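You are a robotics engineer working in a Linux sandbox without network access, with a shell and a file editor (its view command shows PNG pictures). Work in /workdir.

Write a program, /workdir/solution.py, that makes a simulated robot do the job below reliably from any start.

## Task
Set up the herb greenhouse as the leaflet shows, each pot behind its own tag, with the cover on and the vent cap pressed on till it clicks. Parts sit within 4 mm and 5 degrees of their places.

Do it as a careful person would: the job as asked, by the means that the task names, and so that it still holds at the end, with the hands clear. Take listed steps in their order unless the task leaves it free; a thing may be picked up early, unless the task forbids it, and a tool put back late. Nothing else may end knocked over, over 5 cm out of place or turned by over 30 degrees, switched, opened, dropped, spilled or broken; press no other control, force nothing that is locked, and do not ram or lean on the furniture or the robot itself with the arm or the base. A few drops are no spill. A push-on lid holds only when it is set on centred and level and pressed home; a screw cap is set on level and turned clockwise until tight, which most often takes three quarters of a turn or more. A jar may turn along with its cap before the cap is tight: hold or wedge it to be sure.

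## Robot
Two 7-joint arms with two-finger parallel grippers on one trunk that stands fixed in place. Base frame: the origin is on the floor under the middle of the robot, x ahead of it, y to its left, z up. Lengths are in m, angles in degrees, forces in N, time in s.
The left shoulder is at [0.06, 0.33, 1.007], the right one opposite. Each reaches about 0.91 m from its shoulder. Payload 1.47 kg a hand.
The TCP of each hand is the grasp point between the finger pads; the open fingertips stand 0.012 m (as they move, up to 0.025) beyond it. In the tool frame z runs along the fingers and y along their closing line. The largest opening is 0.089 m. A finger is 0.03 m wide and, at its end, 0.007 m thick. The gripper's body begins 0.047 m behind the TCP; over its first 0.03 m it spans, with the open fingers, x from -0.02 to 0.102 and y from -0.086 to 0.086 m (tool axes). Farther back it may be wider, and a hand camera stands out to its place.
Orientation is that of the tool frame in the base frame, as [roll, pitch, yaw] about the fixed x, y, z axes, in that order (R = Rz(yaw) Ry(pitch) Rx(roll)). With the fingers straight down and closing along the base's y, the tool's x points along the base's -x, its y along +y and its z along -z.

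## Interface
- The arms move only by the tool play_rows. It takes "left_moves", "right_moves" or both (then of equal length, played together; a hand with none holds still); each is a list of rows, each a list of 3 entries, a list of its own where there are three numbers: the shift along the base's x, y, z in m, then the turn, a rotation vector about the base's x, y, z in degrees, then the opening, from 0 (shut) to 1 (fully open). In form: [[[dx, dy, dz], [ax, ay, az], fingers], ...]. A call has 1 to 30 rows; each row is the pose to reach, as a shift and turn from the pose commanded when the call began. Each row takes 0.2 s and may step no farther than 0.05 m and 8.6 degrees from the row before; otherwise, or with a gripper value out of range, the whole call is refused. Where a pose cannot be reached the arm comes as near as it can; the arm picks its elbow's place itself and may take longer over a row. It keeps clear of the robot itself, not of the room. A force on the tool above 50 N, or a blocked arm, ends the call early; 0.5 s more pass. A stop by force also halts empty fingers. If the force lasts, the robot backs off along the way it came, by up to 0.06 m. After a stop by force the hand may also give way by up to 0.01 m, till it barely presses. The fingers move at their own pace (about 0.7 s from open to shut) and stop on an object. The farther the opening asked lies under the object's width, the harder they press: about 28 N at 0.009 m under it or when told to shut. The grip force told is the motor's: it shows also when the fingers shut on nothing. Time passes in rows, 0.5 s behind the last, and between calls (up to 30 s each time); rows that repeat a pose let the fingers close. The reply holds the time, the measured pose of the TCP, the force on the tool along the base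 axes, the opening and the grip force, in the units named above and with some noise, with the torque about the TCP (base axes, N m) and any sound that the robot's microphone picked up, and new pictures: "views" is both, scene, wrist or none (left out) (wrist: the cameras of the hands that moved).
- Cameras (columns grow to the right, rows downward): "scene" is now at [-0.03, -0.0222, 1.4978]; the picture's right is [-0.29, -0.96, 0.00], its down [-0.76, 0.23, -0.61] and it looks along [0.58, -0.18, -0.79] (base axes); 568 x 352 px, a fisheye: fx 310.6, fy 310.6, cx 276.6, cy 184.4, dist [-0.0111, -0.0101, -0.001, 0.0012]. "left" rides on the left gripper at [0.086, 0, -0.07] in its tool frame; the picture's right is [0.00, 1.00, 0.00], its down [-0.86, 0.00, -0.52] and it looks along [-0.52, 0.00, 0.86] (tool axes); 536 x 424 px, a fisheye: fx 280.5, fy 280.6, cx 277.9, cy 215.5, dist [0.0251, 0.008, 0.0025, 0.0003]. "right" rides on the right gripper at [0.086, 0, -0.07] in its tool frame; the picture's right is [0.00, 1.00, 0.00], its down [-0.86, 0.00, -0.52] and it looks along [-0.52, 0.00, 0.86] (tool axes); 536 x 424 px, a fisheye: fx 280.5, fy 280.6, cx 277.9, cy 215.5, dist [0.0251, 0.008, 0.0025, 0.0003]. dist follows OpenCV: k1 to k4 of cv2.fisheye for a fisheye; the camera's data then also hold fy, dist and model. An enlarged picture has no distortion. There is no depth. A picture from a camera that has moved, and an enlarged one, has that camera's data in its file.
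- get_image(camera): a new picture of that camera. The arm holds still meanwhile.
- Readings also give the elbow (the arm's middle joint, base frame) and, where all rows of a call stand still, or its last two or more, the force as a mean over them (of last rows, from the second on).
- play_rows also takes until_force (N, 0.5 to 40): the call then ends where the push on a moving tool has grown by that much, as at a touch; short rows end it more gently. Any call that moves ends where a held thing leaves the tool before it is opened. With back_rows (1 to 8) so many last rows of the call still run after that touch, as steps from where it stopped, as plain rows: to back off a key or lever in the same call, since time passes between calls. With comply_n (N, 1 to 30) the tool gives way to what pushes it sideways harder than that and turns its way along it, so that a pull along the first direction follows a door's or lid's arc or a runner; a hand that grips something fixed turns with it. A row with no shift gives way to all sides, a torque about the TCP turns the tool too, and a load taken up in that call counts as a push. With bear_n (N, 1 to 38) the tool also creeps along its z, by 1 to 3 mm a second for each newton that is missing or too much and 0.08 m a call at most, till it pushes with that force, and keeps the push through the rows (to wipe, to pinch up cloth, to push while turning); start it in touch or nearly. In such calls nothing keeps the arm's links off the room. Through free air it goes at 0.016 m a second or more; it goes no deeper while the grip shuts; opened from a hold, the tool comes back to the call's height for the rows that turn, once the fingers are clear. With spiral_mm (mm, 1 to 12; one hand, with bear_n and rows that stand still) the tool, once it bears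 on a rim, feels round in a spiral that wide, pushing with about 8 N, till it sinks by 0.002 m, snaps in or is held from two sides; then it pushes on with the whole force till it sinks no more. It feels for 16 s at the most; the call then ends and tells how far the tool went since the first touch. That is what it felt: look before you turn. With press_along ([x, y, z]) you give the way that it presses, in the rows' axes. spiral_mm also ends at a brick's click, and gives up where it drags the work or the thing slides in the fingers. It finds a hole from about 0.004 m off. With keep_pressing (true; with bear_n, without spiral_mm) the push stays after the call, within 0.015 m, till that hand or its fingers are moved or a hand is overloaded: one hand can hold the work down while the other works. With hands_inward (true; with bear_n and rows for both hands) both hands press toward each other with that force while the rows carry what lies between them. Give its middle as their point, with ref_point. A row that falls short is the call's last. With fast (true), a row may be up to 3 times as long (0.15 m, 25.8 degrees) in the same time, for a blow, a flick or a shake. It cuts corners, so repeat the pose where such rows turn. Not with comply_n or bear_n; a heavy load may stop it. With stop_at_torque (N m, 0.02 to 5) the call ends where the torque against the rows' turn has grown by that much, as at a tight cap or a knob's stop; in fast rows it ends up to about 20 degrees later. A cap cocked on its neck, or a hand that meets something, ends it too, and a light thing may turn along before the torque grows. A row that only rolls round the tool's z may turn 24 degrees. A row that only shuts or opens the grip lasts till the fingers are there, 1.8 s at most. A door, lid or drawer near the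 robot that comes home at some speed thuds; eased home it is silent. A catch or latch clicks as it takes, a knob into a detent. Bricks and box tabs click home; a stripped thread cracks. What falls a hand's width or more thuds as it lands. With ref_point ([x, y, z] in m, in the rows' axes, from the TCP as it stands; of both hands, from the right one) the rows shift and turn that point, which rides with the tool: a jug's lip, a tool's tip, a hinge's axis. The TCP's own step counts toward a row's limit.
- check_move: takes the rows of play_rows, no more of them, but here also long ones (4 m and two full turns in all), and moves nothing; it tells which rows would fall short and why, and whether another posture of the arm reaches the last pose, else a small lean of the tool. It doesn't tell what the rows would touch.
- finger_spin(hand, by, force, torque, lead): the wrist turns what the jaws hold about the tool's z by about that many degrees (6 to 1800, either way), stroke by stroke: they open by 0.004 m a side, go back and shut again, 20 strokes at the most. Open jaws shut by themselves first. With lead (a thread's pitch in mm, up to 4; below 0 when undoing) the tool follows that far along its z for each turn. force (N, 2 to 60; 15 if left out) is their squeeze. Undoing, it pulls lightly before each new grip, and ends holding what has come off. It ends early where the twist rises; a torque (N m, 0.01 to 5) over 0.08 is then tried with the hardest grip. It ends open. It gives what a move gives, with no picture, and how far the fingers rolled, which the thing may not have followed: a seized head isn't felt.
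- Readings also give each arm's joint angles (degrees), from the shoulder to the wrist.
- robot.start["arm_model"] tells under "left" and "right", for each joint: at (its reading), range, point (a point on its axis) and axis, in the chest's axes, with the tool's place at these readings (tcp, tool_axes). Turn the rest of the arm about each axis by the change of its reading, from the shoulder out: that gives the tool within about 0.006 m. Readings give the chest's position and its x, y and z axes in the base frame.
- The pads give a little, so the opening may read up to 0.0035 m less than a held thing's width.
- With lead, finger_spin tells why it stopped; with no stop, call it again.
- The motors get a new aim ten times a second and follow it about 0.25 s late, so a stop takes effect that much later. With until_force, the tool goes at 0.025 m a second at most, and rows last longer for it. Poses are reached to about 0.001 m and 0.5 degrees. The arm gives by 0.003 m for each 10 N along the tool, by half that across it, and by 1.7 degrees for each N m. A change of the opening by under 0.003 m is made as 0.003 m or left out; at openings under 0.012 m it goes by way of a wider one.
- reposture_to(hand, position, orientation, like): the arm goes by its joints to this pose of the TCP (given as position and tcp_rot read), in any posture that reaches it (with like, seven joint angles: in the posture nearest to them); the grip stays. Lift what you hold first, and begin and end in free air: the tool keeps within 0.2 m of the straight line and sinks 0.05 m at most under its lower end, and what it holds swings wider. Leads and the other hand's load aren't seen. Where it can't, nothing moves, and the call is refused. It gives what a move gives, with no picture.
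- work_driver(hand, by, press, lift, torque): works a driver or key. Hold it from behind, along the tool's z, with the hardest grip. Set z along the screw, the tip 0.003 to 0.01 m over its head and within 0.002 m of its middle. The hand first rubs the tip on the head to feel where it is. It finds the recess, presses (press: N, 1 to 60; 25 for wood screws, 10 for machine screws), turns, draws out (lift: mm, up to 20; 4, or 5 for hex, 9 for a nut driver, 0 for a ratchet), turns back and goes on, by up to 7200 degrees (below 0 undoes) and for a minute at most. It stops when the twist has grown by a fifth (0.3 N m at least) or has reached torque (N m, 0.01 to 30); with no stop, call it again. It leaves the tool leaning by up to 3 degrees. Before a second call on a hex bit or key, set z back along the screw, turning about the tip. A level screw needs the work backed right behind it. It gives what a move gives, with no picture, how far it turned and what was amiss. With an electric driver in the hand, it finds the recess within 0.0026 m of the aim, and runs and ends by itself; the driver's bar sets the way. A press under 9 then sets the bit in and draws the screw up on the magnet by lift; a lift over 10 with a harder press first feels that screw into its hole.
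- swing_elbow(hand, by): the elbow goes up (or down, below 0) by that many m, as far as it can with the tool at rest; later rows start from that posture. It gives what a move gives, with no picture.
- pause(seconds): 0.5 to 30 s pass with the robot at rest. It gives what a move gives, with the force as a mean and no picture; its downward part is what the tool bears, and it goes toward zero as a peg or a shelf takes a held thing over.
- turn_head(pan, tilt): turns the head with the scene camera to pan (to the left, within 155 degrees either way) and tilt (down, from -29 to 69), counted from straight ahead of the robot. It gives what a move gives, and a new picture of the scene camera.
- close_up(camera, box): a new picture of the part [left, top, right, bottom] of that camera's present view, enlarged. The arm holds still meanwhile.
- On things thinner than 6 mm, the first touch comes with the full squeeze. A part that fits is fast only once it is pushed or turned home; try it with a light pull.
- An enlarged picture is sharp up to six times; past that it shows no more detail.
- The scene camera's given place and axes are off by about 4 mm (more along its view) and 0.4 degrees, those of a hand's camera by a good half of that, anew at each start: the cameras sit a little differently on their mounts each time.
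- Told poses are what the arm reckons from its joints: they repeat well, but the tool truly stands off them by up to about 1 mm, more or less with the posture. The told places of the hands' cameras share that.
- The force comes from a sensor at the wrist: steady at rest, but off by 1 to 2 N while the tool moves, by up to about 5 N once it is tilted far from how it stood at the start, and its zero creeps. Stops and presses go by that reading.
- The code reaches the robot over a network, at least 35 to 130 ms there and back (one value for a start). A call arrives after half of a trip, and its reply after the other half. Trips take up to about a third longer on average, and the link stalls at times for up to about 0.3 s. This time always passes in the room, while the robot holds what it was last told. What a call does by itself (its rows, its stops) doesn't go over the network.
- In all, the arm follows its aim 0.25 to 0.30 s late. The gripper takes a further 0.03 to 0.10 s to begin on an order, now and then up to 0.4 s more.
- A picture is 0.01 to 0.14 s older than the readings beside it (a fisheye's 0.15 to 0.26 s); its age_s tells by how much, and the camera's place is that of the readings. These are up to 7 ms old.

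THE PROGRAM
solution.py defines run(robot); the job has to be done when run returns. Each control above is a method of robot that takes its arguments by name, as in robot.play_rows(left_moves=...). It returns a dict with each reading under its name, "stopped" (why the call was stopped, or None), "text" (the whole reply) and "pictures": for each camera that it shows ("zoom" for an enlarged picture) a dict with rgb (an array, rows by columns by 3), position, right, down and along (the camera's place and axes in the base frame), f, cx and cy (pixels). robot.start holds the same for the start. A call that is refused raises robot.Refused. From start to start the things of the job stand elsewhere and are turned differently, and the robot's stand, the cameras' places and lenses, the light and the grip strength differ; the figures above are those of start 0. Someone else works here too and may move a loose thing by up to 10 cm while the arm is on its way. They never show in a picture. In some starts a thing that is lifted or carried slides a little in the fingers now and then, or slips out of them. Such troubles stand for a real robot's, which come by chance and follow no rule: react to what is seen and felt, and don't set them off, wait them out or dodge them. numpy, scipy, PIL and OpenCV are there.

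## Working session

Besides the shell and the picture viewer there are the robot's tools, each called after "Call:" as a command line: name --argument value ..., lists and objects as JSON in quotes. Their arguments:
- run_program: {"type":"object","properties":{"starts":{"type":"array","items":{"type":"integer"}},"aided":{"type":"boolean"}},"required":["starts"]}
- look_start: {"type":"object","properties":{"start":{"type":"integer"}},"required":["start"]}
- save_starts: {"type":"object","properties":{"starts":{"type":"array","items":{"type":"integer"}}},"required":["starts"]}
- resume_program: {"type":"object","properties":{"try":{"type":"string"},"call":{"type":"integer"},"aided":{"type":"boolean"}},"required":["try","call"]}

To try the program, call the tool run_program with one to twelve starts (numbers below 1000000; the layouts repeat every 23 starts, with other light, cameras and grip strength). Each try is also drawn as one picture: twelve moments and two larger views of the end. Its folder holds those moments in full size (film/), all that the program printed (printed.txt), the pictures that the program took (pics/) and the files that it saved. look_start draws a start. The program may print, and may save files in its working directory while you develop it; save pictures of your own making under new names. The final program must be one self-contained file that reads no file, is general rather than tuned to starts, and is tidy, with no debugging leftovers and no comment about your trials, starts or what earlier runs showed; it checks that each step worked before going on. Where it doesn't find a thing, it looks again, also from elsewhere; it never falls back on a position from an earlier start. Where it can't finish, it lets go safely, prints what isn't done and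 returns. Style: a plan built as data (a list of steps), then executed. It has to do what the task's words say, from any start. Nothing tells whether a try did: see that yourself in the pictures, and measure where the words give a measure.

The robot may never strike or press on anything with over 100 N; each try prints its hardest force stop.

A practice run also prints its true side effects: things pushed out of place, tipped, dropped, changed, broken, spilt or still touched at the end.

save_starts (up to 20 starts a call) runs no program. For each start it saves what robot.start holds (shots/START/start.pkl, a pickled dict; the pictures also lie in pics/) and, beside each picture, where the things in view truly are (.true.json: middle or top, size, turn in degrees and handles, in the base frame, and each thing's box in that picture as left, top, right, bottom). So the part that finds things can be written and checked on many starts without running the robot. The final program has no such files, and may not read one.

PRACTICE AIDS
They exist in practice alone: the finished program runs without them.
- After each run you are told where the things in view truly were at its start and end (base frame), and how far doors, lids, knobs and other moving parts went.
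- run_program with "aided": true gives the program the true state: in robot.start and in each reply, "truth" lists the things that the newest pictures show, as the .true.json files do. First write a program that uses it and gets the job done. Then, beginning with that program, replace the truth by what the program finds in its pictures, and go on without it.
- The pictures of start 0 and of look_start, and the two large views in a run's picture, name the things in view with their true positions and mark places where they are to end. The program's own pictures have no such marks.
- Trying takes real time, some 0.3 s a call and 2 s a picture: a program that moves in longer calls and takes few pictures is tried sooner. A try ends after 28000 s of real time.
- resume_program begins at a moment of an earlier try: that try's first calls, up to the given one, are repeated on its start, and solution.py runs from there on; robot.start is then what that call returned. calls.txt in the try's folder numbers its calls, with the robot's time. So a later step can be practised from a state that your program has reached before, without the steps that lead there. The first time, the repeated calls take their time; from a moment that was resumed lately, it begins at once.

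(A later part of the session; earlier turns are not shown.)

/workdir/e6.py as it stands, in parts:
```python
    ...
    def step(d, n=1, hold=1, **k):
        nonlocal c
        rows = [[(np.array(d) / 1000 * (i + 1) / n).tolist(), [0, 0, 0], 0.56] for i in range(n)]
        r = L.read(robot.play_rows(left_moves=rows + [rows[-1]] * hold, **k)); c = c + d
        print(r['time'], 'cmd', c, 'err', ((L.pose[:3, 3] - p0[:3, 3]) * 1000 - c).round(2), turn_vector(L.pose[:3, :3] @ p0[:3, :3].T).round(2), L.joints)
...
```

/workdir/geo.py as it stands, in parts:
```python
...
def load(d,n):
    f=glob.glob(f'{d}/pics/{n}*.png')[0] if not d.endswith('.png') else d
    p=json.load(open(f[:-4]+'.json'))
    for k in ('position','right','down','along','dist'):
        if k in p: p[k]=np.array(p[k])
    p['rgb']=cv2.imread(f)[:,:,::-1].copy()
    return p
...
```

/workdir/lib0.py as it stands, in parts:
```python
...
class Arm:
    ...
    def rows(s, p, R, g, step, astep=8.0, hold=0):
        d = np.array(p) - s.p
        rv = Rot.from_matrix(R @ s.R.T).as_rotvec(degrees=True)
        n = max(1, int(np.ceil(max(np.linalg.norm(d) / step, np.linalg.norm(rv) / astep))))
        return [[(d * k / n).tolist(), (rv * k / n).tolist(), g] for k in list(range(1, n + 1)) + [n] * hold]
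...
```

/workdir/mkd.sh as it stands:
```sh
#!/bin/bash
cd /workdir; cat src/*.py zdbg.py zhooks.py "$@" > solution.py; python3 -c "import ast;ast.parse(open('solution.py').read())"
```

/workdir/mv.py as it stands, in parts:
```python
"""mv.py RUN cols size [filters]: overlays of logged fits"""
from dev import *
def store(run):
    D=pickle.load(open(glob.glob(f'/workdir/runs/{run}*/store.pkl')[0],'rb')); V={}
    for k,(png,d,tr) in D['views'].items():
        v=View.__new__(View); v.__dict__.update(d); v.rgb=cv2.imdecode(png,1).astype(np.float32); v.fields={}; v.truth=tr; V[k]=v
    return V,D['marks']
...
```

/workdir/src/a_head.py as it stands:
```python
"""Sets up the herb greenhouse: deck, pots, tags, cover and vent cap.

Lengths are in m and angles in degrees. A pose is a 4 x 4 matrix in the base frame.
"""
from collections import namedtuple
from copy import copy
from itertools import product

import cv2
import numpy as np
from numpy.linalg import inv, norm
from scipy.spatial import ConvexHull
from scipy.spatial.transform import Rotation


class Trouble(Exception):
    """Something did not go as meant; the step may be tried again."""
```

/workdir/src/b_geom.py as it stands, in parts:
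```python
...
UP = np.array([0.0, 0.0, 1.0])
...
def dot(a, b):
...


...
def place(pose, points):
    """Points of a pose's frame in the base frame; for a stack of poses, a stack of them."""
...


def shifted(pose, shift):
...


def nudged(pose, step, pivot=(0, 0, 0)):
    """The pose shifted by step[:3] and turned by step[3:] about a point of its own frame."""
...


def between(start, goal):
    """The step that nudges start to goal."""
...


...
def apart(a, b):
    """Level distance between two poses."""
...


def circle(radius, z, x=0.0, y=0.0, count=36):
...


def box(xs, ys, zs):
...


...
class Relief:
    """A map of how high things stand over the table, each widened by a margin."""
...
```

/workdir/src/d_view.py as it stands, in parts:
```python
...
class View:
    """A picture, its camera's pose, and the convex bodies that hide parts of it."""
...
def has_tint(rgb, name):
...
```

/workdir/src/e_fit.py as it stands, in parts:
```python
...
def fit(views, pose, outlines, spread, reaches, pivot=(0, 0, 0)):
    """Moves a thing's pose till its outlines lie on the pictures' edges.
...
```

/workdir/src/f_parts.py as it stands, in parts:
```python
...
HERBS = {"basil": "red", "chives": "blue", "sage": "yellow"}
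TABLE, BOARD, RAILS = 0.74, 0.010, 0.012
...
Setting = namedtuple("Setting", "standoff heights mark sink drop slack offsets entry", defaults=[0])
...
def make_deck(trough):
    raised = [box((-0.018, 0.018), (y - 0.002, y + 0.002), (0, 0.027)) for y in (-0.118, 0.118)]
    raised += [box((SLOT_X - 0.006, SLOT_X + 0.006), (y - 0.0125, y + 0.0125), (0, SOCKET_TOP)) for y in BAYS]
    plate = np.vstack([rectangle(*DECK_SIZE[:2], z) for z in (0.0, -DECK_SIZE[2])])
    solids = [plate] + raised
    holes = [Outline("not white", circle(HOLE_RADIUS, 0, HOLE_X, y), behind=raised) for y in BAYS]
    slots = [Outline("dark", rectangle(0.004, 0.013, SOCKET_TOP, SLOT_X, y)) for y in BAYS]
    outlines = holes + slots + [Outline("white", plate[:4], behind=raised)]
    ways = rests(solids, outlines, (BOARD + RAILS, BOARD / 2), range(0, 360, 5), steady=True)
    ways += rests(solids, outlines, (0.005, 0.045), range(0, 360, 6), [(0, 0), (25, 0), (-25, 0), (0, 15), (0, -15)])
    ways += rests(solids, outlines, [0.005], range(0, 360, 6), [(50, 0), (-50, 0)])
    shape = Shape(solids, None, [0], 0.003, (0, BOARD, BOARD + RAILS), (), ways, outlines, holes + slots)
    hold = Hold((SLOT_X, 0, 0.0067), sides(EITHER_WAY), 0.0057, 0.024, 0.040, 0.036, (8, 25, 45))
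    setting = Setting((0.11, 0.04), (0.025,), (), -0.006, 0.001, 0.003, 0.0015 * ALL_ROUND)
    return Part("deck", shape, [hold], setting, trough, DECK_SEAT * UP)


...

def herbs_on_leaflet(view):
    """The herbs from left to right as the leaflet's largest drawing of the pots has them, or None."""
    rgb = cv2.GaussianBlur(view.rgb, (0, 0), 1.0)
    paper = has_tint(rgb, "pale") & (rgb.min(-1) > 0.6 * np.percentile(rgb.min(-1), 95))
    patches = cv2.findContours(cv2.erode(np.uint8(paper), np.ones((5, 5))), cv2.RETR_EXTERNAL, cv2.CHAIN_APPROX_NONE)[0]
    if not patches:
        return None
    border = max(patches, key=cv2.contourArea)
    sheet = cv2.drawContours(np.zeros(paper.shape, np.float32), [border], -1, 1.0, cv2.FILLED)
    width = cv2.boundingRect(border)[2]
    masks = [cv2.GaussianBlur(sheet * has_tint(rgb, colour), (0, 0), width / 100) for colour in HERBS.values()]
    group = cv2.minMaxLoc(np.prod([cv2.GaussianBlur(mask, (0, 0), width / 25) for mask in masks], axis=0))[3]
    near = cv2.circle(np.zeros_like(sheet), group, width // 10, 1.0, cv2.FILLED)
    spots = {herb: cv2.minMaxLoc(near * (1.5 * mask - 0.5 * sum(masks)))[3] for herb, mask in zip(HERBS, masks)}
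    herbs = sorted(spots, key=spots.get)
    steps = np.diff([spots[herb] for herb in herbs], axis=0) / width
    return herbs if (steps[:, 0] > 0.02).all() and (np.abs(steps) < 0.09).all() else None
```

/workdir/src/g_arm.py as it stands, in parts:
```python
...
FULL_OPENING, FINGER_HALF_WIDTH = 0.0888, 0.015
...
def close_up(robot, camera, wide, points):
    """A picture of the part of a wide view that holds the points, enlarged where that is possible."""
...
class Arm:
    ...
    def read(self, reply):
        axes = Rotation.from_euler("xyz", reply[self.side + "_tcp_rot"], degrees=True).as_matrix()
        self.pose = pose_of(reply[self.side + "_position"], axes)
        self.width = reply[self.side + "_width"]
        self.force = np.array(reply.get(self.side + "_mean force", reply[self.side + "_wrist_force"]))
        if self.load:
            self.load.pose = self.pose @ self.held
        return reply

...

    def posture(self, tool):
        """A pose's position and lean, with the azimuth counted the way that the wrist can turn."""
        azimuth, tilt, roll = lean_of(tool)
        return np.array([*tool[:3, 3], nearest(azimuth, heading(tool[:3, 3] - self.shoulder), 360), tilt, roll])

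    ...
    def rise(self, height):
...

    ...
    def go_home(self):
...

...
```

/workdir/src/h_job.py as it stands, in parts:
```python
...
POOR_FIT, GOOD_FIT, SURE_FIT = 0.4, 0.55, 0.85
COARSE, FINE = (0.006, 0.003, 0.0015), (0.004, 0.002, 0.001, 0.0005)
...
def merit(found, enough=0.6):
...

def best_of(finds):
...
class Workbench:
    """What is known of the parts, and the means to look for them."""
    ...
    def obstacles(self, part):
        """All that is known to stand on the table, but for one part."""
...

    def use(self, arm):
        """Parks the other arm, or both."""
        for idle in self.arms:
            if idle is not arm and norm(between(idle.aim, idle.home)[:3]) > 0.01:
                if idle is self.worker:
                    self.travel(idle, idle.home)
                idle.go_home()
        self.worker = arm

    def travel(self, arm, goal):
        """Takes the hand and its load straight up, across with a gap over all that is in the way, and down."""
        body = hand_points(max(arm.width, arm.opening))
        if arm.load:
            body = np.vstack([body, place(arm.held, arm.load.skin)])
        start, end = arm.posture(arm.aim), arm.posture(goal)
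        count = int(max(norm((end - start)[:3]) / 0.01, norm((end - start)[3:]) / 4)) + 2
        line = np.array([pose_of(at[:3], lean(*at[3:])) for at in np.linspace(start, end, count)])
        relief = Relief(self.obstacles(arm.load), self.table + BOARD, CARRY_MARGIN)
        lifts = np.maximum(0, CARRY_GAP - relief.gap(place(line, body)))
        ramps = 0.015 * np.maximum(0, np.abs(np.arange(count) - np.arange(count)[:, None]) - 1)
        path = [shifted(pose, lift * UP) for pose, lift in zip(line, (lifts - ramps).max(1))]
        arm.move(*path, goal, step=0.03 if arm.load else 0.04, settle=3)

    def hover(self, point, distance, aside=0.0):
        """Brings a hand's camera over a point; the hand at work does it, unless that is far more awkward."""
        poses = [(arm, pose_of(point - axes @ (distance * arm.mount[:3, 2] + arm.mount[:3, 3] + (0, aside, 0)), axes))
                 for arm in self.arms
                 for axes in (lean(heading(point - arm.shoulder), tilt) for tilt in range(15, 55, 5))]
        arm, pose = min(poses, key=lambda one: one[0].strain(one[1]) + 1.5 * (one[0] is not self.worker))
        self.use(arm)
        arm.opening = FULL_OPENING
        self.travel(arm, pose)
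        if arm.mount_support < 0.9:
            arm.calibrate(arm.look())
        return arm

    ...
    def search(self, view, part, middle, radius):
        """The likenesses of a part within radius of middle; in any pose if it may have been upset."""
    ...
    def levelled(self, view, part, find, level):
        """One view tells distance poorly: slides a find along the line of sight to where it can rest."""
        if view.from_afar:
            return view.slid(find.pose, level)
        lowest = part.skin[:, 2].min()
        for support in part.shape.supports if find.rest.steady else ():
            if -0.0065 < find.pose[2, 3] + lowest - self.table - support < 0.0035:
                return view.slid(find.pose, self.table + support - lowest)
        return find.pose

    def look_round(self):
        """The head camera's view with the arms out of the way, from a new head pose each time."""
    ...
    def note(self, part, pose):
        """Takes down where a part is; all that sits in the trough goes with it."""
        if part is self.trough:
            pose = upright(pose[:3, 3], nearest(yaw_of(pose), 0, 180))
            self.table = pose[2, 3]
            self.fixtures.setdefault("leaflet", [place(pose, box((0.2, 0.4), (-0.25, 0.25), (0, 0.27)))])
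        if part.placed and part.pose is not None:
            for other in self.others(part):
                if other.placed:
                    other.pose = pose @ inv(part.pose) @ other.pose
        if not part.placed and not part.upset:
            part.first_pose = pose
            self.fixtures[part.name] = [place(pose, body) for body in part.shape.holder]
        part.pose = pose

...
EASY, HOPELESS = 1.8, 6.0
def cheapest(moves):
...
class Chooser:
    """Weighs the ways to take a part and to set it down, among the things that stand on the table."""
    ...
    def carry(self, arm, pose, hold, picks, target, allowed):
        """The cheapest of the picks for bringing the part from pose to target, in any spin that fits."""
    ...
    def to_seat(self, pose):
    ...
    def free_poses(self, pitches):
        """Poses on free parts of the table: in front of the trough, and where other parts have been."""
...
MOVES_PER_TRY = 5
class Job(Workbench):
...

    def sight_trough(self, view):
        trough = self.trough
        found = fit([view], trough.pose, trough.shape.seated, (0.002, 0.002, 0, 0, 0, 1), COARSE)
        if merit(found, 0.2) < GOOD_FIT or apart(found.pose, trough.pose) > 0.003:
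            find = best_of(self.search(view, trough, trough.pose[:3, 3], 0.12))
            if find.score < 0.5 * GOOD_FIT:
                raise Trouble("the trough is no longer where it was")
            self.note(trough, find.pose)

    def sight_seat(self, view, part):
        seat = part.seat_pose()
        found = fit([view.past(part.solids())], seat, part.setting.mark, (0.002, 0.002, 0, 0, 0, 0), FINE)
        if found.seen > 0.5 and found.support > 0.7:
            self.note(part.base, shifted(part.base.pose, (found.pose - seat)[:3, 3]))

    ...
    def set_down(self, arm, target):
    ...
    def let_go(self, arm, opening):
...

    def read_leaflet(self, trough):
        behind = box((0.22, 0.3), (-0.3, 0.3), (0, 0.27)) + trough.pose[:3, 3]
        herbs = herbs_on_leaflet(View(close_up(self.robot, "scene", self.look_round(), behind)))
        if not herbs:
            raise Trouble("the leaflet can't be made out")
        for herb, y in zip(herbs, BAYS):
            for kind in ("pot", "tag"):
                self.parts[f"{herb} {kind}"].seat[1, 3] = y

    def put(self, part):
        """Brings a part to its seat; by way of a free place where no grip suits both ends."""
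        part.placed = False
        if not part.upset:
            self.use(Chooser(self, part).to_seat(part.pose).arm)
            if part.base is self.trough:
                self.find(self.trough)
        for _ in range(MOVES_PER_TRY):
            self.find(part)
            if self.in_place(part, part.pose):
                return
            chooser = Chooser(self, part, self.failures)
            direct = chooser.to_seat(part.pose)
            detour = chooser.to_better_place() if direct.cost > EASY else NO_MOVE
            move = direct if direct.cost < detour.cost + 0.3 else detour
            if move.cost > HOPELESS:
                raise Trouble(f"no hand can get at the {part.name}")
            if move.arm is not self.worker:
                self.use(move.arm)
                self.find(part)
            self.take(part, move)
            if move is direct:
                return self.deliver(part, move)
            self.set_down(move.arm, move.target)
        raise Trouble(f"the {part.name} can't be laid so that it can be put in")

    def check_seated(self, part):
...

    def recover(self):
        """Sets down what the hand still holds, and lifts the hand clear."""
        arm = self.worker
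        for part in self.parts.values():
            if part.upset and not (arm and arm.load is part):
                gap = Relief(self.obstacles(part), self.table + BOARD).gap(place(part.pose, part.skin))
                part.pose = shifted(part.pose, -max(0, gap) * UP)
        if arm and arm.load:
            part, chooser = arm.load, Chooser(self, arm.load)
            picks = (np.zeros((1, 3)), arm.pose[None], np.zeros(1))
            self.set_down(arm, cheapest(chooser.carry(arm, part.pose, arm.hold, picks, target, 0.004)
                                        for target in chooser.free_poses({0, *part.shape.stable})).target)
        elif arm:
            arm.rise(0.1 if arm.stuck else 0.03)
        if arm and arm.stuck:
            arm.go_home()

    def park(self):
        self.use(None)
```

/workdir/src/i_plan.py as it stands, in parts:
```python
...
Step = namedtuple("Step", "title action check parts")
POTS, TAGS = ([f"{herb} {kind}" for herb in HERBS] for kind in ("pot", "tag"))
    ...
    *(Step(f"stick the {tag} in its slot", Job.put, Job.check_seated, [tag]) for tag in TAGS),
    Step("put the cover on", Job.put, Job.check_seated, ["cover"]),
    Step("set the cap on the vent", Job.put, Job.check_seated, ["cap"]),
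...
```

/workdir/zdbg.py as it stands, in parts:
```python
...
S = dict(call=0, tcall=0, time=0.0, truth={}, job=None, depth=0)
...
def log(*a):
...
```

View /workdir/tmp/m.png

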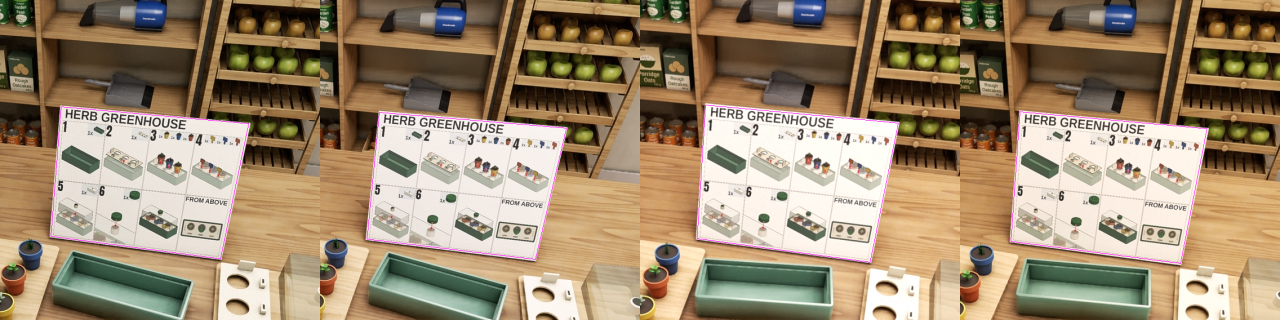

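```bash
cd /workdir
python3 - <<'E'
import re
def sub(f,a,b,n=1):
    s=open(f).read(); assert a in s,(f,a); open(f,'w').write(s.replace(a,b) if n==0 else s.replace(a,b,n))
H='src/h_job.py'; P='src/f_parts.py'; A='src/g_arm.py'; V='src/d_view.py'
sub('src/a_head.py','from copy import copy\nfrom itertools import product\n','from contextlib import suppress\nfrom copy import copy\n')
# leaflet
s=open(P).read(); a=s.index('def herbs_on_leaflet')
s=s[:a]+'''def paper_corners(view):
    """The corners of the largest sheet of paper in a view, the lower ones first and the left of each pair first."""
    rgb = cv2.GaussianBlur(view.rgb, (0, 0), 1.0)
    paper = has_tint(rgb, "pale") & (rgb.min(-1) > 0.6 * np.percentile(rgb.min(-1), 95))
    patches = cv2.findContours(cv2.erode(np.uint8(paper), np.ones((5, 5))), cv2.RETR_EXTERNAL, cv2.CHAIN_APPROX_NONE)[0]
    if not patches:
        raise Trouble("the leaflet is nowhere to be seen")
    border = max(patches, key=cv2.contourArea)[:, 0]
    return border[(border @ [(-1, 1, -1, 1), (1, 1, -1, -1)]).argmax(0)]


def leaning_sheet(view, corners, table):
    """Level strips that follow a sheet which stands on the table."""
    eye = view.pose[:3, 3]
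    rays = np.column_stack([(corners - view.middle) / view.focal, np.ones(4)]) @ view.pose[:3, :3].T
    foot = eye + rays[:2] * (table - eye[2]) / rays[:2, 2:]
    top = eye + rays[2:] * dot(foot - eye, rays[2:]) / dot(rays[2:], rays[2:])
    top = eye + rays[2:] * ((foot - eye)[:, 0:1] + np.clip((top - foot)[:, 0:1], 0, 0.12)) / rays[2:, 0:1]
    edges = np.linspace(foot, top, 12)
    return [np.vstack(pair) for pair in zip(edges, edges[1:])]


def herbs_on_leaflet(view, corners):
    """The herbs from left to right as the leaflet's largest drawing of the pots has them."""
    rgb = cv2.GaussianBlur(view.rgb, (0, 0), 1.0)
    sheet = cv2.fillConvexPoly(np.zeros(rgb.shape[:2], np.float32), cv2.convexHull(corners), 1.0)
    width = int(np.ptp(corners[:, 0])) + 1
    masks = [cv2.GaussianBlur(sheet * has_tint(rgb, colour), (0, 0), width / 100) for colour in HERBS.values()]
    group = cv2.minMaxLoc(np.prod([cv2.GaussianBlur(mask, (0, 0), width / 25) for mask in masks], axis=0))[3]
    near = cv2.circle(np.zeros_like(sheet), group, width // 10, 1.0, cv2.FILLED)
    spots = {herb: cv2.minMaxLoc(near * (1.5 * mask - 0.5 * sum(masks)))[3] for herb, mask in zip(HERBS, masks)}
    herbs = sorted(spots, key=spots.get)
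    steps = np.diff([spots[herb] for herb in herbs], axis=0) / width
    if (steps[:, 0] < 0.02).any() or (np.abs(steps) > 0.09).any():
        raise Trouble("the leaflet can't be made out")
    return herbs
'''
s=s.replace('''    top = eye + rays[2:] * dot(foot - eye, rays[2:]) / dot(rays[2:], rays[2:])
    top = eye + rays[2:] * ((foot - eye)[:, 0:1] + np.clip((top - foot)[:, 0:1], 0, 0.12)) / rays[2:, 0:1]
''','''    top = eye + rays[2:] * norm(foot[0] - foot[1]) / norm(rays[2] - rays[3])
''')
open(P,'w').write(s)
E
cat > t3.py <<'E'
from mv import *
for run in ('023_start2','023_start3','023_start5','022_start1','022_start0','023_start4','023_start6','023_start7'):
    V,M=store(run); v=V[9]; c=paper_corners(v); S=leaning_sheet(v,c,.74); print(run,herbs_on_leaflet(v,c),S[0][:2].round(3).tolist(),S[-1][2:].round(3).tolist())
E
python3 t3.py
```

```text
023_start2 ['basil', 'chives', 'sage'] [[0.883, 0.266, 0.74], [0.883, -0.153, 0.74]] [[0.998, 0.258, 1.012], [1.054, -0.156, 0.986]]
023_start3 ['basil', 'chives', 'sage'] [[0.893, 0.174, 0.74], [0.898, -0.246, 0.74]] [[0.995, 0.169, 1.019], [1.054, -0.246, 0.995]]
023_start5 ['basil', 'chives', 'sage'] [[0.897, 0.321, 0.74], [0.898, -0.1, 0.74]] [[1.012, 0.313, 1.016], [1.069, -0.104, 0.99]]
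022_start1 ['basil', 'chives', 'sage'] [[0.874, 0.293, 0.74], [0.876, -0.118, 0.74]] [[0.984, 0.286, 1.011], [1.039, -0.121, 0.986]]
022_start0 ['basil', 'chives', 'sage'] [[0.908, 0.186, 0.74], [0.891, -0.236, 0.74]] [[1.006, 0.173, 1.023], [1.057, -0.246, 0.992]]
023_start4 ['basil', 'chives', 'sage'] [[0.893, 0.228, 0.74], [0.884, -0.189, 0.74]] [[0.997, 0.217, 1.017], [1.05, -0.196, 0.989]]
023_start6 ['basil', 'chives', 'sage'] [[0.869, 0.177, 0.74], [0.894, -0.235, 0.74]] [[0.979, 0.179, 1.013], [1.042, -0.228, 0.994]]
023_start7 ['basil', 'chives', 'sage'] [[0.913, 0.208, 0.74], [0.893, -0.212, 0.74]] [[1.01, 0.192, 1.024], [1.06, -0.225, 0.992]]
```

```bash
cd /workdir && cat > ed.py <<'E'
def sub(f,a,b):
    s=open(f).read(); assert s.count(a)==1,(f,s.count(a),a); open(f,'w').write(s.replace(a,b))
def cut(f,a,b,new):
    s=open(f).read(); i=s.index(a); j=s.index(b,i) if b else len(s); open(f,'w').write(s[:i]+new+s[j:])
H='src/h_job.py'; P='src/f_parts.py'; A='src/g_arm.py'; V='src/d_view.py'; G='src/b_geom.py'; F='src/e_fit.py'; L='src/i_plan.py'
E
python3 - <<'E'
from ed import *
sub(P,"    top = eye + rays[2:] * norm(foot[0] - foot[1]) / norm(rays[2] - rays[3])\n",
"    top = eye + rays[2:] * (np.linalg.pinv(rays[2:].T * (1, -1)) @ (foot[0] - foot[1]))[:, None]\n")
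sub(P,"Setting((0.11, 0.04), (0.025,)","Setting((0.04, 0.05), (0.025,)")
sub(H,'''            self.fixtures.setdefault("leaflet", [place(pose, box((0.2, 0.4), (-0.25, 0.25), (0, 0.27)))])\n''','')
cut(H,"    def read_leaflet","        for herb, y in zip",'''    def read_leaflet(self, trough):
        behind = box((0.22, 0.3), (-0.3, 0.3), (0, 0.27)) + trough.pose[:3, 3]
        view = View(close_up(self.robot, "scene", self.look_round(), behind))
        corners = paper_corners(view)
        herbs = herbs_on_leaflet(view, corners)
        self.fixtures["leaflet"] = leaning_sheet(view, corners, self.table)
''')
# arm posture
sub(A,"        self.width = reply[self.side + \"_width\"]\n","        self.width, self.joints = reply[self.side + \"_width\"], reply[self.side + \"_joint angles\"]\n")
sub(A,"    def posture(self, tool):",'''    def contorted(self):
        """Whether the arm has been stopped, or its wrist is nearly straight or has flipped over."""
        return self.stuck or self.joints[5] < 12 or abs(self.joints[4]) > 70

    def posture(self, tool):''')
cut(H,"    def use(self, arm):","    def travel",'''    def retire(self, arm):
        """Takes an empty hand to its place at the side, and the arm into its usual posture."""
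        if arm is self.worker:
            with suppress(Trouble):
                self.travel(arm, arm.home)
        arm.go_home()

    def use(self, arm):
        """Parks the other arm, or both."""
        for idle in self.arms:
            if idle is not arm and norm(between(idle.aim, idle.home)[:3]) > 0.01:
                self.retire(idle)
        self.worker = arm

''')
sub(H,"        self.use(arm)\n        arm.opening = FULL_OPENING\n","        self.use(arm)\n        if arm.contorted():\n            self.retire(arm)\n        arm.opening = FULL_OPENING\n")
sub(H,"-0.0065 < find.pose","-0.0075 < find.pose")
sub(H,"+ support - lowest)\n        return find.pose","+ support - lowest)\n        return find.pose") 
sub(H,"- support < 0.0035","- support < 0.0025")
cut(H,"    def sight_trough","    def sight_seat",'''    def sight_trough(self, view):
        """Makes sure that the trough has not been moved meanwhile."""
        trough = self.trough
        found = fit([view], trough.pose, trough.shape.seated, (0.002, 0.002, 0, 0, 0, 1), COARSE)
        if found.support < SURE_FIT or apart(found.pose, trough.pose) > 0.003:
            find = best_of(self.search(view, trough, trough.pose[:3, 3], 0.12))
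            if find.score > max(GOOD_FIT, merit(found)) and apart(find.pose, trough.pose) > 0.003:
                self.note(trough, find.pose)
            elif found.seen > 0.15 and found.support < POOR_FIT:
                raise Trouble("the trough is no longer where it was")

''')
cut(H,"        if not part.upset:\n            self.use(Chooser","        for _ in range(MOVES_PER_TRY)",'''        if not part.upset:
            self.use(Chooser(self, part).to_seat(part.pose).arm)
        if part.upset or part.base is self.trough:
            self.find(self.trough)
''')
cut(H,"    def recover(self):","    def park",'''    def look_over(self, *parts):
        """Puts back those parts that have not stayed in their places."""
        for part in parts:
            try:
                self.check_seated(part)
            except Trouble:
                part.upset = True
                self.put(part)
                self.check_seated(part)

    def check_placed(self, *parts):
        for part in parts:
            if not part.placed:
                raise Trouble(f"the {part.name} does not sit in its place")

    def unload(self, arm):
        """Sets the load down on a free place or, failing that, on whatever lies under it."""
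        part, chooser = arm.load, Chooser(self, arm.load)
        picks = (np.zeros((1, 3)), arm.pose[None], np.zeros(1))
        move = cheapest(chooser.carry(arm, part.pose, arm.hold, picks, target, 0.004)
                        for target in chooser.free_poses({0, *part.shape.stable}))
        with suppress(Trouble):
            if move.cost < HOPELESS:
                self.set_down(arm, move.target)
        if arm.load:
            height = place(part.pose, part.skin)[:, 2].min() - self.table
            with suppress(Trouble):
                arm.move(shifted(arm.aim, -(height + 0.005) * UP), step=0.005, until_force=2.5)
            self.let_go(arm, arm.hold.opening)

    def recover(self):
        """Empties the hand and lifts it clear. What has left it in the air is taken to have fallen straight."""
        arm = self.worker
        if arm and arm.load:
            self.unload(arm)
        for part in self.parts.values():
            if part.upset and part.pose is not None:
                gap = Relief(self.obstacles(part), self.table + BOARD).gap(place(part.pose, part.skin))
                part.pose = shifted(part.pose, -max(0, gap) * UP)
        if arm:
            arm.rise(0.1 if arm.stuck else 0.03)

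''')
sub(L,'''    Step("put the cover on"''','''    Step("look over the pots and tags", Job.look_over, Job.check_placed, POTS + TAGS),
    Step("put the cover on"''')
E
python3 t3.py | head -3
cat > zinj.py <<'E'
# ---- practice only: open the fingers on the way, to rehearse picking fallen parts up again
import os
INJ = dict(left=dict(INJECT), rng=None)
_travel = Workbench.travel
def travel(self, arm, goal):
    if INJ['rng'] is None: INJ['rng'] = np.random.default_rng(SEED + int(abs(self.trough.pose[1, 3]) * 1e6) if self.trough.pose is not None else SEED)
    key = arm.load and next((k for k in INJ['left'] if k in arm.load.name and INJ['left'][k] > 0 and (k, arm.load.name) not in INJ), None)
    if not key: return _travel(self, arm, goal)
    INJ[(key, arm.load.name)] = True
    rng, play = INJ['rng'], arm.play
    def fake(poses, **k):
        n = int(rng.uniform(*WHEN) * len(poses)); poses = [arm.aim] + list(poses); rows = poses[1:n + 1]; last = poses[n]
        tw = np.append(np.zeros(3), rng.normal(size=3) * (1, 1, 0.5)); tw *= 7 / norm(tw)
        rows += [nudged(last, tw * j) for j in range(1, rng.integers(1, 5))]
        more = poses[min(n + 1, len(poses) - 1)][:3, 3] - last[:3, 3]; end = rows[-1] if rows else last
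        f = lambda p, o: [between(arm.aim, p)[:3].tolist(), between(arm.aim, p)[3:].tolist(), o]
        R = [f(p, 0.0) for p in rows][:26] + [f(shifted(end, more * (1, 1, 0) * j + 0.004 * j * UP), min(1, arm.hold.opening / FULL_OPENING)) for j in (1, 2, 2, 2)]
        log('INJECT DROP', arm.load.name, n, len(poses))
        arm.read(self.robot.play_rows(**{arm.side + '_moves': R})); arm.aim = arm.pose
        part, arm.load = arm.load, None; arm.opening = arm.hold.opening
        raise Trouble(f'(injected) {part.name} dropped')
    arm.play = fake
    try: _travel(self, arm, goal)
    finally: del arm.play
Workbench.travel = travel
def execute(job, step, _e=execute):
    ok = _e(job, step)
    if not ok: print('FAILED', step.title)
    return ok or step.parts != ['deck']
E
cat > zcfg.py <<'E'
INJECT = {'deck': 1, 'pot': 1, 'tag': 1, 'cover': 1, 'cap': 1}; SEED = 1; WHEN = (0.0, 0.9)
E
./mkd.sh zcfg.py zinj.py
```

```text
023_start2 ['basil', 'chives', 'sage'] [[0.883, 0.266, 0.74], [0.883, -0.153, 0.74]] [[1.032, 0.266, 0.996], [1.033, -0.152, 0.997]]
023_start3 ['basil', 'chives', 'sage'] [[0.893, 0.174, 0.74], [0.898, -0.246, 0.74]] [[1.04, 0.176, 0.998], [1.046, -0.244, 0.999]]
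023_start5 ['basil', 'chives', 'sage'] [[0.897, 0.321, 0.74], [0.898, -0.1, 0.74]] [[1.04, 0.321, 1.004], [1.04, -0.101, 1.003]]
```

Call:
run_program --starts '[6,8]' --aided true

```text
start 6: the program ran to its end; ended at 977 s after 518 calls; force stops 0; side effects: none; picture: runs/024_start6/film.png
truly, at the start (base frame, m): herb trough middle [0.696, -0.005, 0.771], turned -91.0 degrees; pot deck middle [0.669, -0.236, 0.777], turned 2.0 degrees; basil pot middle [0.675, 0.24, 0.789], turned -90.0 degrees; basil tag middle [0.766, 0.34, 0.775], turned -90.0 degrees; chives pot middle [0.765, 0.24, 0.789], turned -40.0 degrees; chives tag middle [0.636, 0.34, 0.775], turned -90.0 degrees; sage pot middle [0.601, 0.229, 0.789], turned 81.0 degrees; sage tag middle [0.701, 0.34, 0.775], turned -90.0 degrees; clear cover middle [0.674, -0.367, 0.798], turned 2.0 degrees; vent cap middle [0.575, 0.34, 0.757], turned -90.0 degrees
truly, at the end (base frame, m): herb trough middle [0.696, -0.004, 0.771], turned -90.0 degrees; pot deck middle [0.695, -0.004, 0.805], turned -90.0 degrees; basil pot middle [0.71, 0.073, 0.793], turned -121.0 degrees; basil tag middle [0.66, 0.073, 0.807], turned -91.0 degrees; chives pot middle [0.715, -0.016, 0.815], turned -132.0 degrees; chives tag middle [0.671, 0.095, 0.803], turned -101.0 degrees; sage pot middle [0.604, -0.055, 0.765], turned 132.0 degrees; sage tag middle [0.658, -0.082, 0.807], turned 91.0 degrees; clear cover middle [0.696, -0.003, 0.842], turned 90.0 degrees; vent cap middle [0.696, -0.003, 0.889], turned -125.0 degrees; right herb greenhouse board middle [0.671, -0.301, 0.751], turned -88.0 degrees
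lay the deck in the trough: (injected) deck dropped
hang the basil pot in its hole: (injected) basil pot dropped
hang the chives pot in its hole: (injected) chives pot dropped
hang the sage pot in its hole: (injected) sage pot dropped
hang the sage pot in its hole: the fingers met something over the sage pot
hang the sage pot in its hole: no hand can get at the sage pot
hang the sage pot in its hole: no hand can get at the sage pot
hang the sage pot in its hole: the fingers met something over the sage pot
FAILED hang the sage pot in its hole
stick the basil tag in its slot: (injected) basil tag dropped
stick the chives tag in its slot: (injected) chives tag dropped
stick the chives tag in its slot: no hand can get at the chives tag
stick the chives tag in its slot: no hand can get at the chives tag
stick the chives tag in its slot: no hand can get at the chives tag
stick the chives tag in its slot: no hand can get at the chives tag
FAILED stick the chives tag in its slot
stick the sage tag in its slot: (injected) sage tag dropped
look over the pots and tags: the fingers met something over the sage pot
look over the pots and tags: the fingers met something over the sage pot
look over the pots and tags: no hand can get at the sage pot
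look over the pots and tags: no hand can get at the sage pot
look over the pots and tags: no hand can get at the sage pot
FAILED look over the pots and tags
put the cover on: (injected) cover dropped
set the cap on the vent: (injected) cap dropped
The greenhouse is set up.
calls 518 time 977.4

start 8: the program ran to its end; ended at 953 s after 469 calls; force stops 0; side effects: none; picture: runs/024_start8/film.png
truly, at the start (base frame, m): herb trough middle [0.73, -0.014, 0.771], turned -85.0 degrees; pot deck middle [0.674, -0.248, 0.777], turned -1.0 degrees; basil pot middle [0.675, 0.24, 0.789], turned -90.0 degrees; basil tag middle [0.766, 0.34, 0.775], turned -90.0 degrees; chives pot middle [0.765, 0.24, 0.789], turned -40.0 degrees; chives tag middle [0.636, 0.34, 0.775], turned -90.0 degrees; sage pot middle [0.567, 0.224, 0.789], turned -36.0 degrees; sage tag middle [0.701, 0.34, 0.775], turned -90.0 degrees; clear cover middle [0.671, -0.379, 0.798], turned -1.0 degrees; vent cap middle [0.575, 0.34, 0.757], turned -90.0 degrees; right herb greenhouse board middle [0.672, -0.313, 0.751], turned -91.0 degrees
truly, at the end (base frame, m): herb trough middle [0.731, -0.014, 0.771], turned -85.0 degrees; pot deck middle [0.732, -0.014, 0.805], turned -85.0 degrees; basil pot middle [0.739, 0.063, 0.794], turned -55.0 degrees; basil tag middle [0.689, 0.06, 0.807], turned 94.0 degrees; chives pot middle [0.746, -0.014, 0.793], turned -65.0 degrees; chives tag middle [0.696, -0.018, 0.807], turned -86.0 degrees; sage pot middle [0.752, -0.09, 0.793], turned 7.0 degrees; sage tag middle [0.703, -0.095, 0.807], turned -85.0 degrees; clear cover middle [0.731, -0.013, 0.842], turned 94.0 degrees; vent cap middle [0.687, 0.141, 0.747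], turned -72.0 degrees; right herb greenhouse board middle [0.672, -0.313, 0.751], turned -91.0 degrees
lay the deck in the trough: (injected) deck dropped
hang the basil pot in its hole: (injected) basil pot dropped
hang the chives pot in its hole: (injected) chives pot dropped
hang the sage pot in its hole: (injected) sage pot dropped
stick the basil tag in its slot: (injected) basil tag dropped
stick the chives tag in its slot: (injected) chives tag dropped
stick the sage tag in its slot: (injected) sage tag dropped
put the cover on: (injected) cover dropped
put the cover on: the cover does not sit in its place
put the cover on: the cover does not sit in its place
set the cap on the vent: (injected) cap dropped
set the cap on the vent: the fingers met something over the cap
set the cap on the vent: the left arm fell short of its aim (out of reach)
setting down: the left arm fell short of its aim (out of reach)
set the cap on the vent: the left arm fell short of its aim (out of reach)
setting down: the left arm fell short of its aim (out of reach)
set the cap on the vent: the left arm fell short of its aim (out of reach)
setting down: the left arm fell short of its aim (out of reach)
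FAILED set the cap on the vent
press the cap till it clicks: the left arm fell short of its aim (out of reach)
setting down: the left arm fell short of its aim (out of reach)
press the cap till it clicks: the left arm fell short of its aim (out of reach)
setting down: the left arm fell short of its aim (out of reach)
press the cap till it clicks: the left arm fell short of its aim (out of reach)
setting down: the left arm fell short of its aim (out of reach)
press the cap till it clicks: the left arm fell short of its aim (out of reach)
setting down: the left arm fell short of its aim (out of reach)
press the cap till it clicks: the left arm fell short of its aim (out of reach)
setting down: the left arm fell short of its aim (out of reach)
FAILED press the cap till it clicks
The greenhouse is set up.
calls 469 time 953.0
```

```bash
cd /workdir; awk '/=== PUT cap/{f=1} f' runs/024_start8/log.txt | cut -c1-160 | sed -n 1,62p
```

```text
[398 779.5] === PUT cap
[399 784.5]  . r play 20 [ 449.9 -528.3 1049.7] w 0.05 g 0.1 F [0.1 0.1 0.3] [-23 -15  -6 122   4  65 -30]  
[400 785.4]  . r repo 0 [ 450.  -528.3 1049.7] w 0.05 g 0.0 F [-0.2 -0.4  0.2] [-27 -15  -2 122   5  65 -30]  
[401 788.6]  . l play 13 [570.4 337.3 862.5] w 0.0889 g 0.2 F [-0.7 -0.4 -0.3] [-19   8  18 132  -5  26   4]  
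[402 788.6]  search cap 1.00 rest 0 [575.6 339.3 748.9] y0.0 t0.0 | err [ 0.6 -0.7 -1.1] yaw 0.0 true tilt 0
[402 788.6]  TAKE cap 0.09 l [-60.  25.   0.] -> [731.5 -15.8 882.6] y4.8 t0.0
[403 792.4]   . l play 14 [574.9 340.  829. ] w 0.0595 g 0.0 F [-1.2 -0.2 -0.5] [-45  20  39 127  22  30 -88]  
[405 796.0]   . l play 14 [573.9 340.2 779.7] w 0.0595 g 0.1 F [-1.4  0.  -0.4] [-43  27  37 127  20  23 -89]  
[406 797.5]   . l play 2 [573.9 340.2 779.9] w 0.0364 g 27.4 F [-1.4 -0.1 -0.3] [-43  27  37 127  20  23 -89]  
[407 799.1]   . l play 5 [574.7 340.4 810. ] w 0.0364 g 27.6 F [-1.2  0.  -0.8] [-44  22  38 127  22  27 -88]  
[407 799.1]  take cap sup 0.70 seen 1.00 moved [-0.9  0.1  1.1  0.   0.   0. ] | err [-0.3 -0.6  0. ] yaw 0.0 true tilt 0
[407 799.1]     check sup 1.00 seen 1.00
[407 799.1]  INJECT DROP cap 8 20
[408 802.4]  . l play 13 [656.3 141.8 887.5] w 0.0605 g 0.0 F [-0.9  0.1 -0.4] [-12  29  29 100   5  42 -46]  HEARD thud
[408 802.4]  TROUBLE in put (injected) cap dropped
[408 802.4] === RECOVER
[409 804.0]  . l play 5 [656.4 141.3 917.5] w 0.0605 g 0.1 F [-1.2  0.4 -0.4] [-12  27  29  98   6  46 -45]  
[409 804.0] === PUT cap
[410 806.5]  . l play 9 [716.1  -4.4 937.2] w 0.0889 g 0.0 F [-0.9 -0.5 -0.4] [ 18  38  12  77 -11  40   5]  
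[411 806.5]  search trough 0.99 rest 0 [731.4 -15.3 739.3] y4.7 t0.0 | err [ 0.4 -1.3 -0.7] yaw -0.3 true tilt 0
[412 809.4]  . l play 10 [648.8 145.8 867.9] w 0.0889 g 0.1 F [-0.8 -0.4 -0.3] [  9  25  10 106  -7  34   4]  
[413 809.4]  search cap 0.89 rest 1 [687.5 141.1 744. ] y-0.4 t2.1 | err [ 0.5 -0.2  4. ] yaw 0.0 true tilt 180
[414 812.5]   . l play 9 [698.9 212.9 851.1] w 0.0889 g 0.2 F [-0.6 -0.7 -0.3] [ 2 32  9 98 -4 35 -4]  
[416 815.5]   . l play 11 [659.   79.1 851.3] w 0.0889 g 0.0 F [-0.6 -0.3 -0.4] [ 16  32   8  98 -10  36  13]  
[417 815.5]   search cap 1.00 rest 0 [690.  142.6 749.3] y0.0 t0.0 | err [3.  1.6 9.3] yaw 0.0 true tilt 180
[417 815.5]   search cap 0.17 rest 0 [688.  137.1 749.3] y0.0 t0.0 | err [ 1.  -3.9  9.3] yaw 0.0 true tilt 180
[417 815.5]  closer cap 0.66 rest 1 [686.8 140.5 741.7] y-0.5 t1.0 | err [-0.2 -0.6  1.7] yaw 0.0 true tilt 180
[417 815.5]  TAKE cap 5.62 l [ 89.5 -10.    0.1] -> [674.9 239.7 749.3] y0.0 t0.0
[418 826.2]   . l play 23 [687.  144.3 819.8] w 0.0598 g 0.0 F [-0.4  0.3  0.1] [18 43 -6 80 16 56 94]  
[420 829.4]   . l play 15 [687.7 144.4 779.7] w 0.0598 g 0.1 F [-0.9  1.   1.2] [18 47 -5 81 17 51 93] stopped in row 12 (left hand): the force on the tool chan
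[420 829.4]   TROUBLE in take the fingers met something over the cap
[420 829.4]  take cap sup 0.28 seen 1.00 moved [ 0.3  0.3 -0.7 -3.6  0.6  0.3] | err [0.2 0.2 1. ] yaw 0.0 true tilt 180
[420 829.4]     check sup 0.91 seen 1.00
[420 829.4]  TROUBLE in put the fingers met something over the cap
[420 829.4] === RECOVER
[421 831.0]  . l play 5 [687.9 145.  810.2] w 0.0598 g 0.0 F [-0.8  0.6  0.1] [18 45 -6 80 17 55 94]  
[421 831.0] === PUT cap
[422 836.5]  . l play 24 [714.9  -4.3 937.8] w 0.0889 g 0.1 F [-0.7 -0.5 -0.4] [ 19  38  11  78 -11  40   6]  
[423 836.5]  search trough 0.98 rest 0 [731.5 -15.2 739.7] y4.7 t0.0 | err [ 0.5 -1.2 -0.3] yaw -0.3 true tilt 0
[424 839.6]  . l play 11 [680.4 137.2 874.3] w 0.0892 g 0.0 F [-10.3  -4.3  19.6] [ 8 30 10 98 -5 37  2]  
[424 839.6]  TROUBLE in put the left arm fell short of its aim (out of reach)
[424 839.6] === RECOVER
[425 841.9]  . l play 8 [681.4 145.7 958. ] w 0.0889 g 0.0 F [-0.7 -0.3 -0.2] [ 9 24 10 91 -5 50  3]  
[425 841.9]  TROUBLE in recover the left arm fell short of its aim (out of reach)
[425 841.9] === PUT cap
[426 845.9]  . l play 17 [ 449.8  527.8 1049.9] w 0.0889 g 0.1 F [-0.4 -0.2  0.1] [-15 -15 -12 121   1  65 -28]  
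[427 847.0]  . l repo 0 [ 449.6  527.8 1049.8] w 0.0889 g 0.0 F [-0.4 -0.2  0. ] [-28 -15  -1 121   5  65 -31]  
[428 851.9]  . l play 21 [716.4  -4.4 938.2] w 0.0889 g 0.1 F [-0.8 -0.3 -0.5] [ 11  40  22  77 -20  42  11]  
[429 851.9]  search trough 0.97 rest 0 [731.4 -15.1 739.4] y4.8 t0.0 | err [ 0.4 -1.1 -0.6] yaw -0.2 true tilt 0
[430 855.0]  . l play 11 [681.3 136.  874.5] w 0.0889 g 0.0 F [-9.2 -4.8 20.4] [ -1  31  21  98 -14  37   9]  
[430 855.0]  TROUBLE in put the left arm fell short of its aim (out of reach)
[430 855.0] === RECOVER
[431 857.2]  . l play 8 [681.6 145.7 958.5] w 0.0889 g 0.1 F [-0.3 -0.4 -0.2] [ -1  26  21  91 -12  50   7]  
[431 857.2]  TROUBLE in recover the left arm fell short of its aim (out of reach)
[431 857.2] === PUT cap
[432 861.3]  . l play 17 [ 449.7  527.6 1049.7] w 0.0889 g 0.1 F [-0.3 -0.1  0. ] [-30 -15   1 122   6  65 -32]  
[433 862.1]  . l repo 0 [ 449.7  527.6 1049.6] w 0.0889 g 0.0 F [ 0.  -0.1 -0.2] [-30 -15   1 122   6  65 -32]  
[434 867.0]  . l play 21 [716.3  -3.3 938.1] w 0.0889 g 0.1 F [-1.1 -0.5 -0.3] [ 11  40  22  77 -20  42  10]  
[435 867.0]  search trough 0.99 rest 0 [731.5 -15.2 739. ] y4.7 t0.0 | err [ 0.5 -1.2 -1. ] yaw -0.3 true tilt 0
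[436 870.1]  . l play 11 [680.4 136.5 874.7] w 0.0892 g 0.1 F [-10.3  -4.4  20.3] [ -2  32  22  97 -15  38   8]  
[436 870.1]  TROUBLE in put the left arm fell short of its aim (out of reach)
[436 870.1] === RECOVER
```

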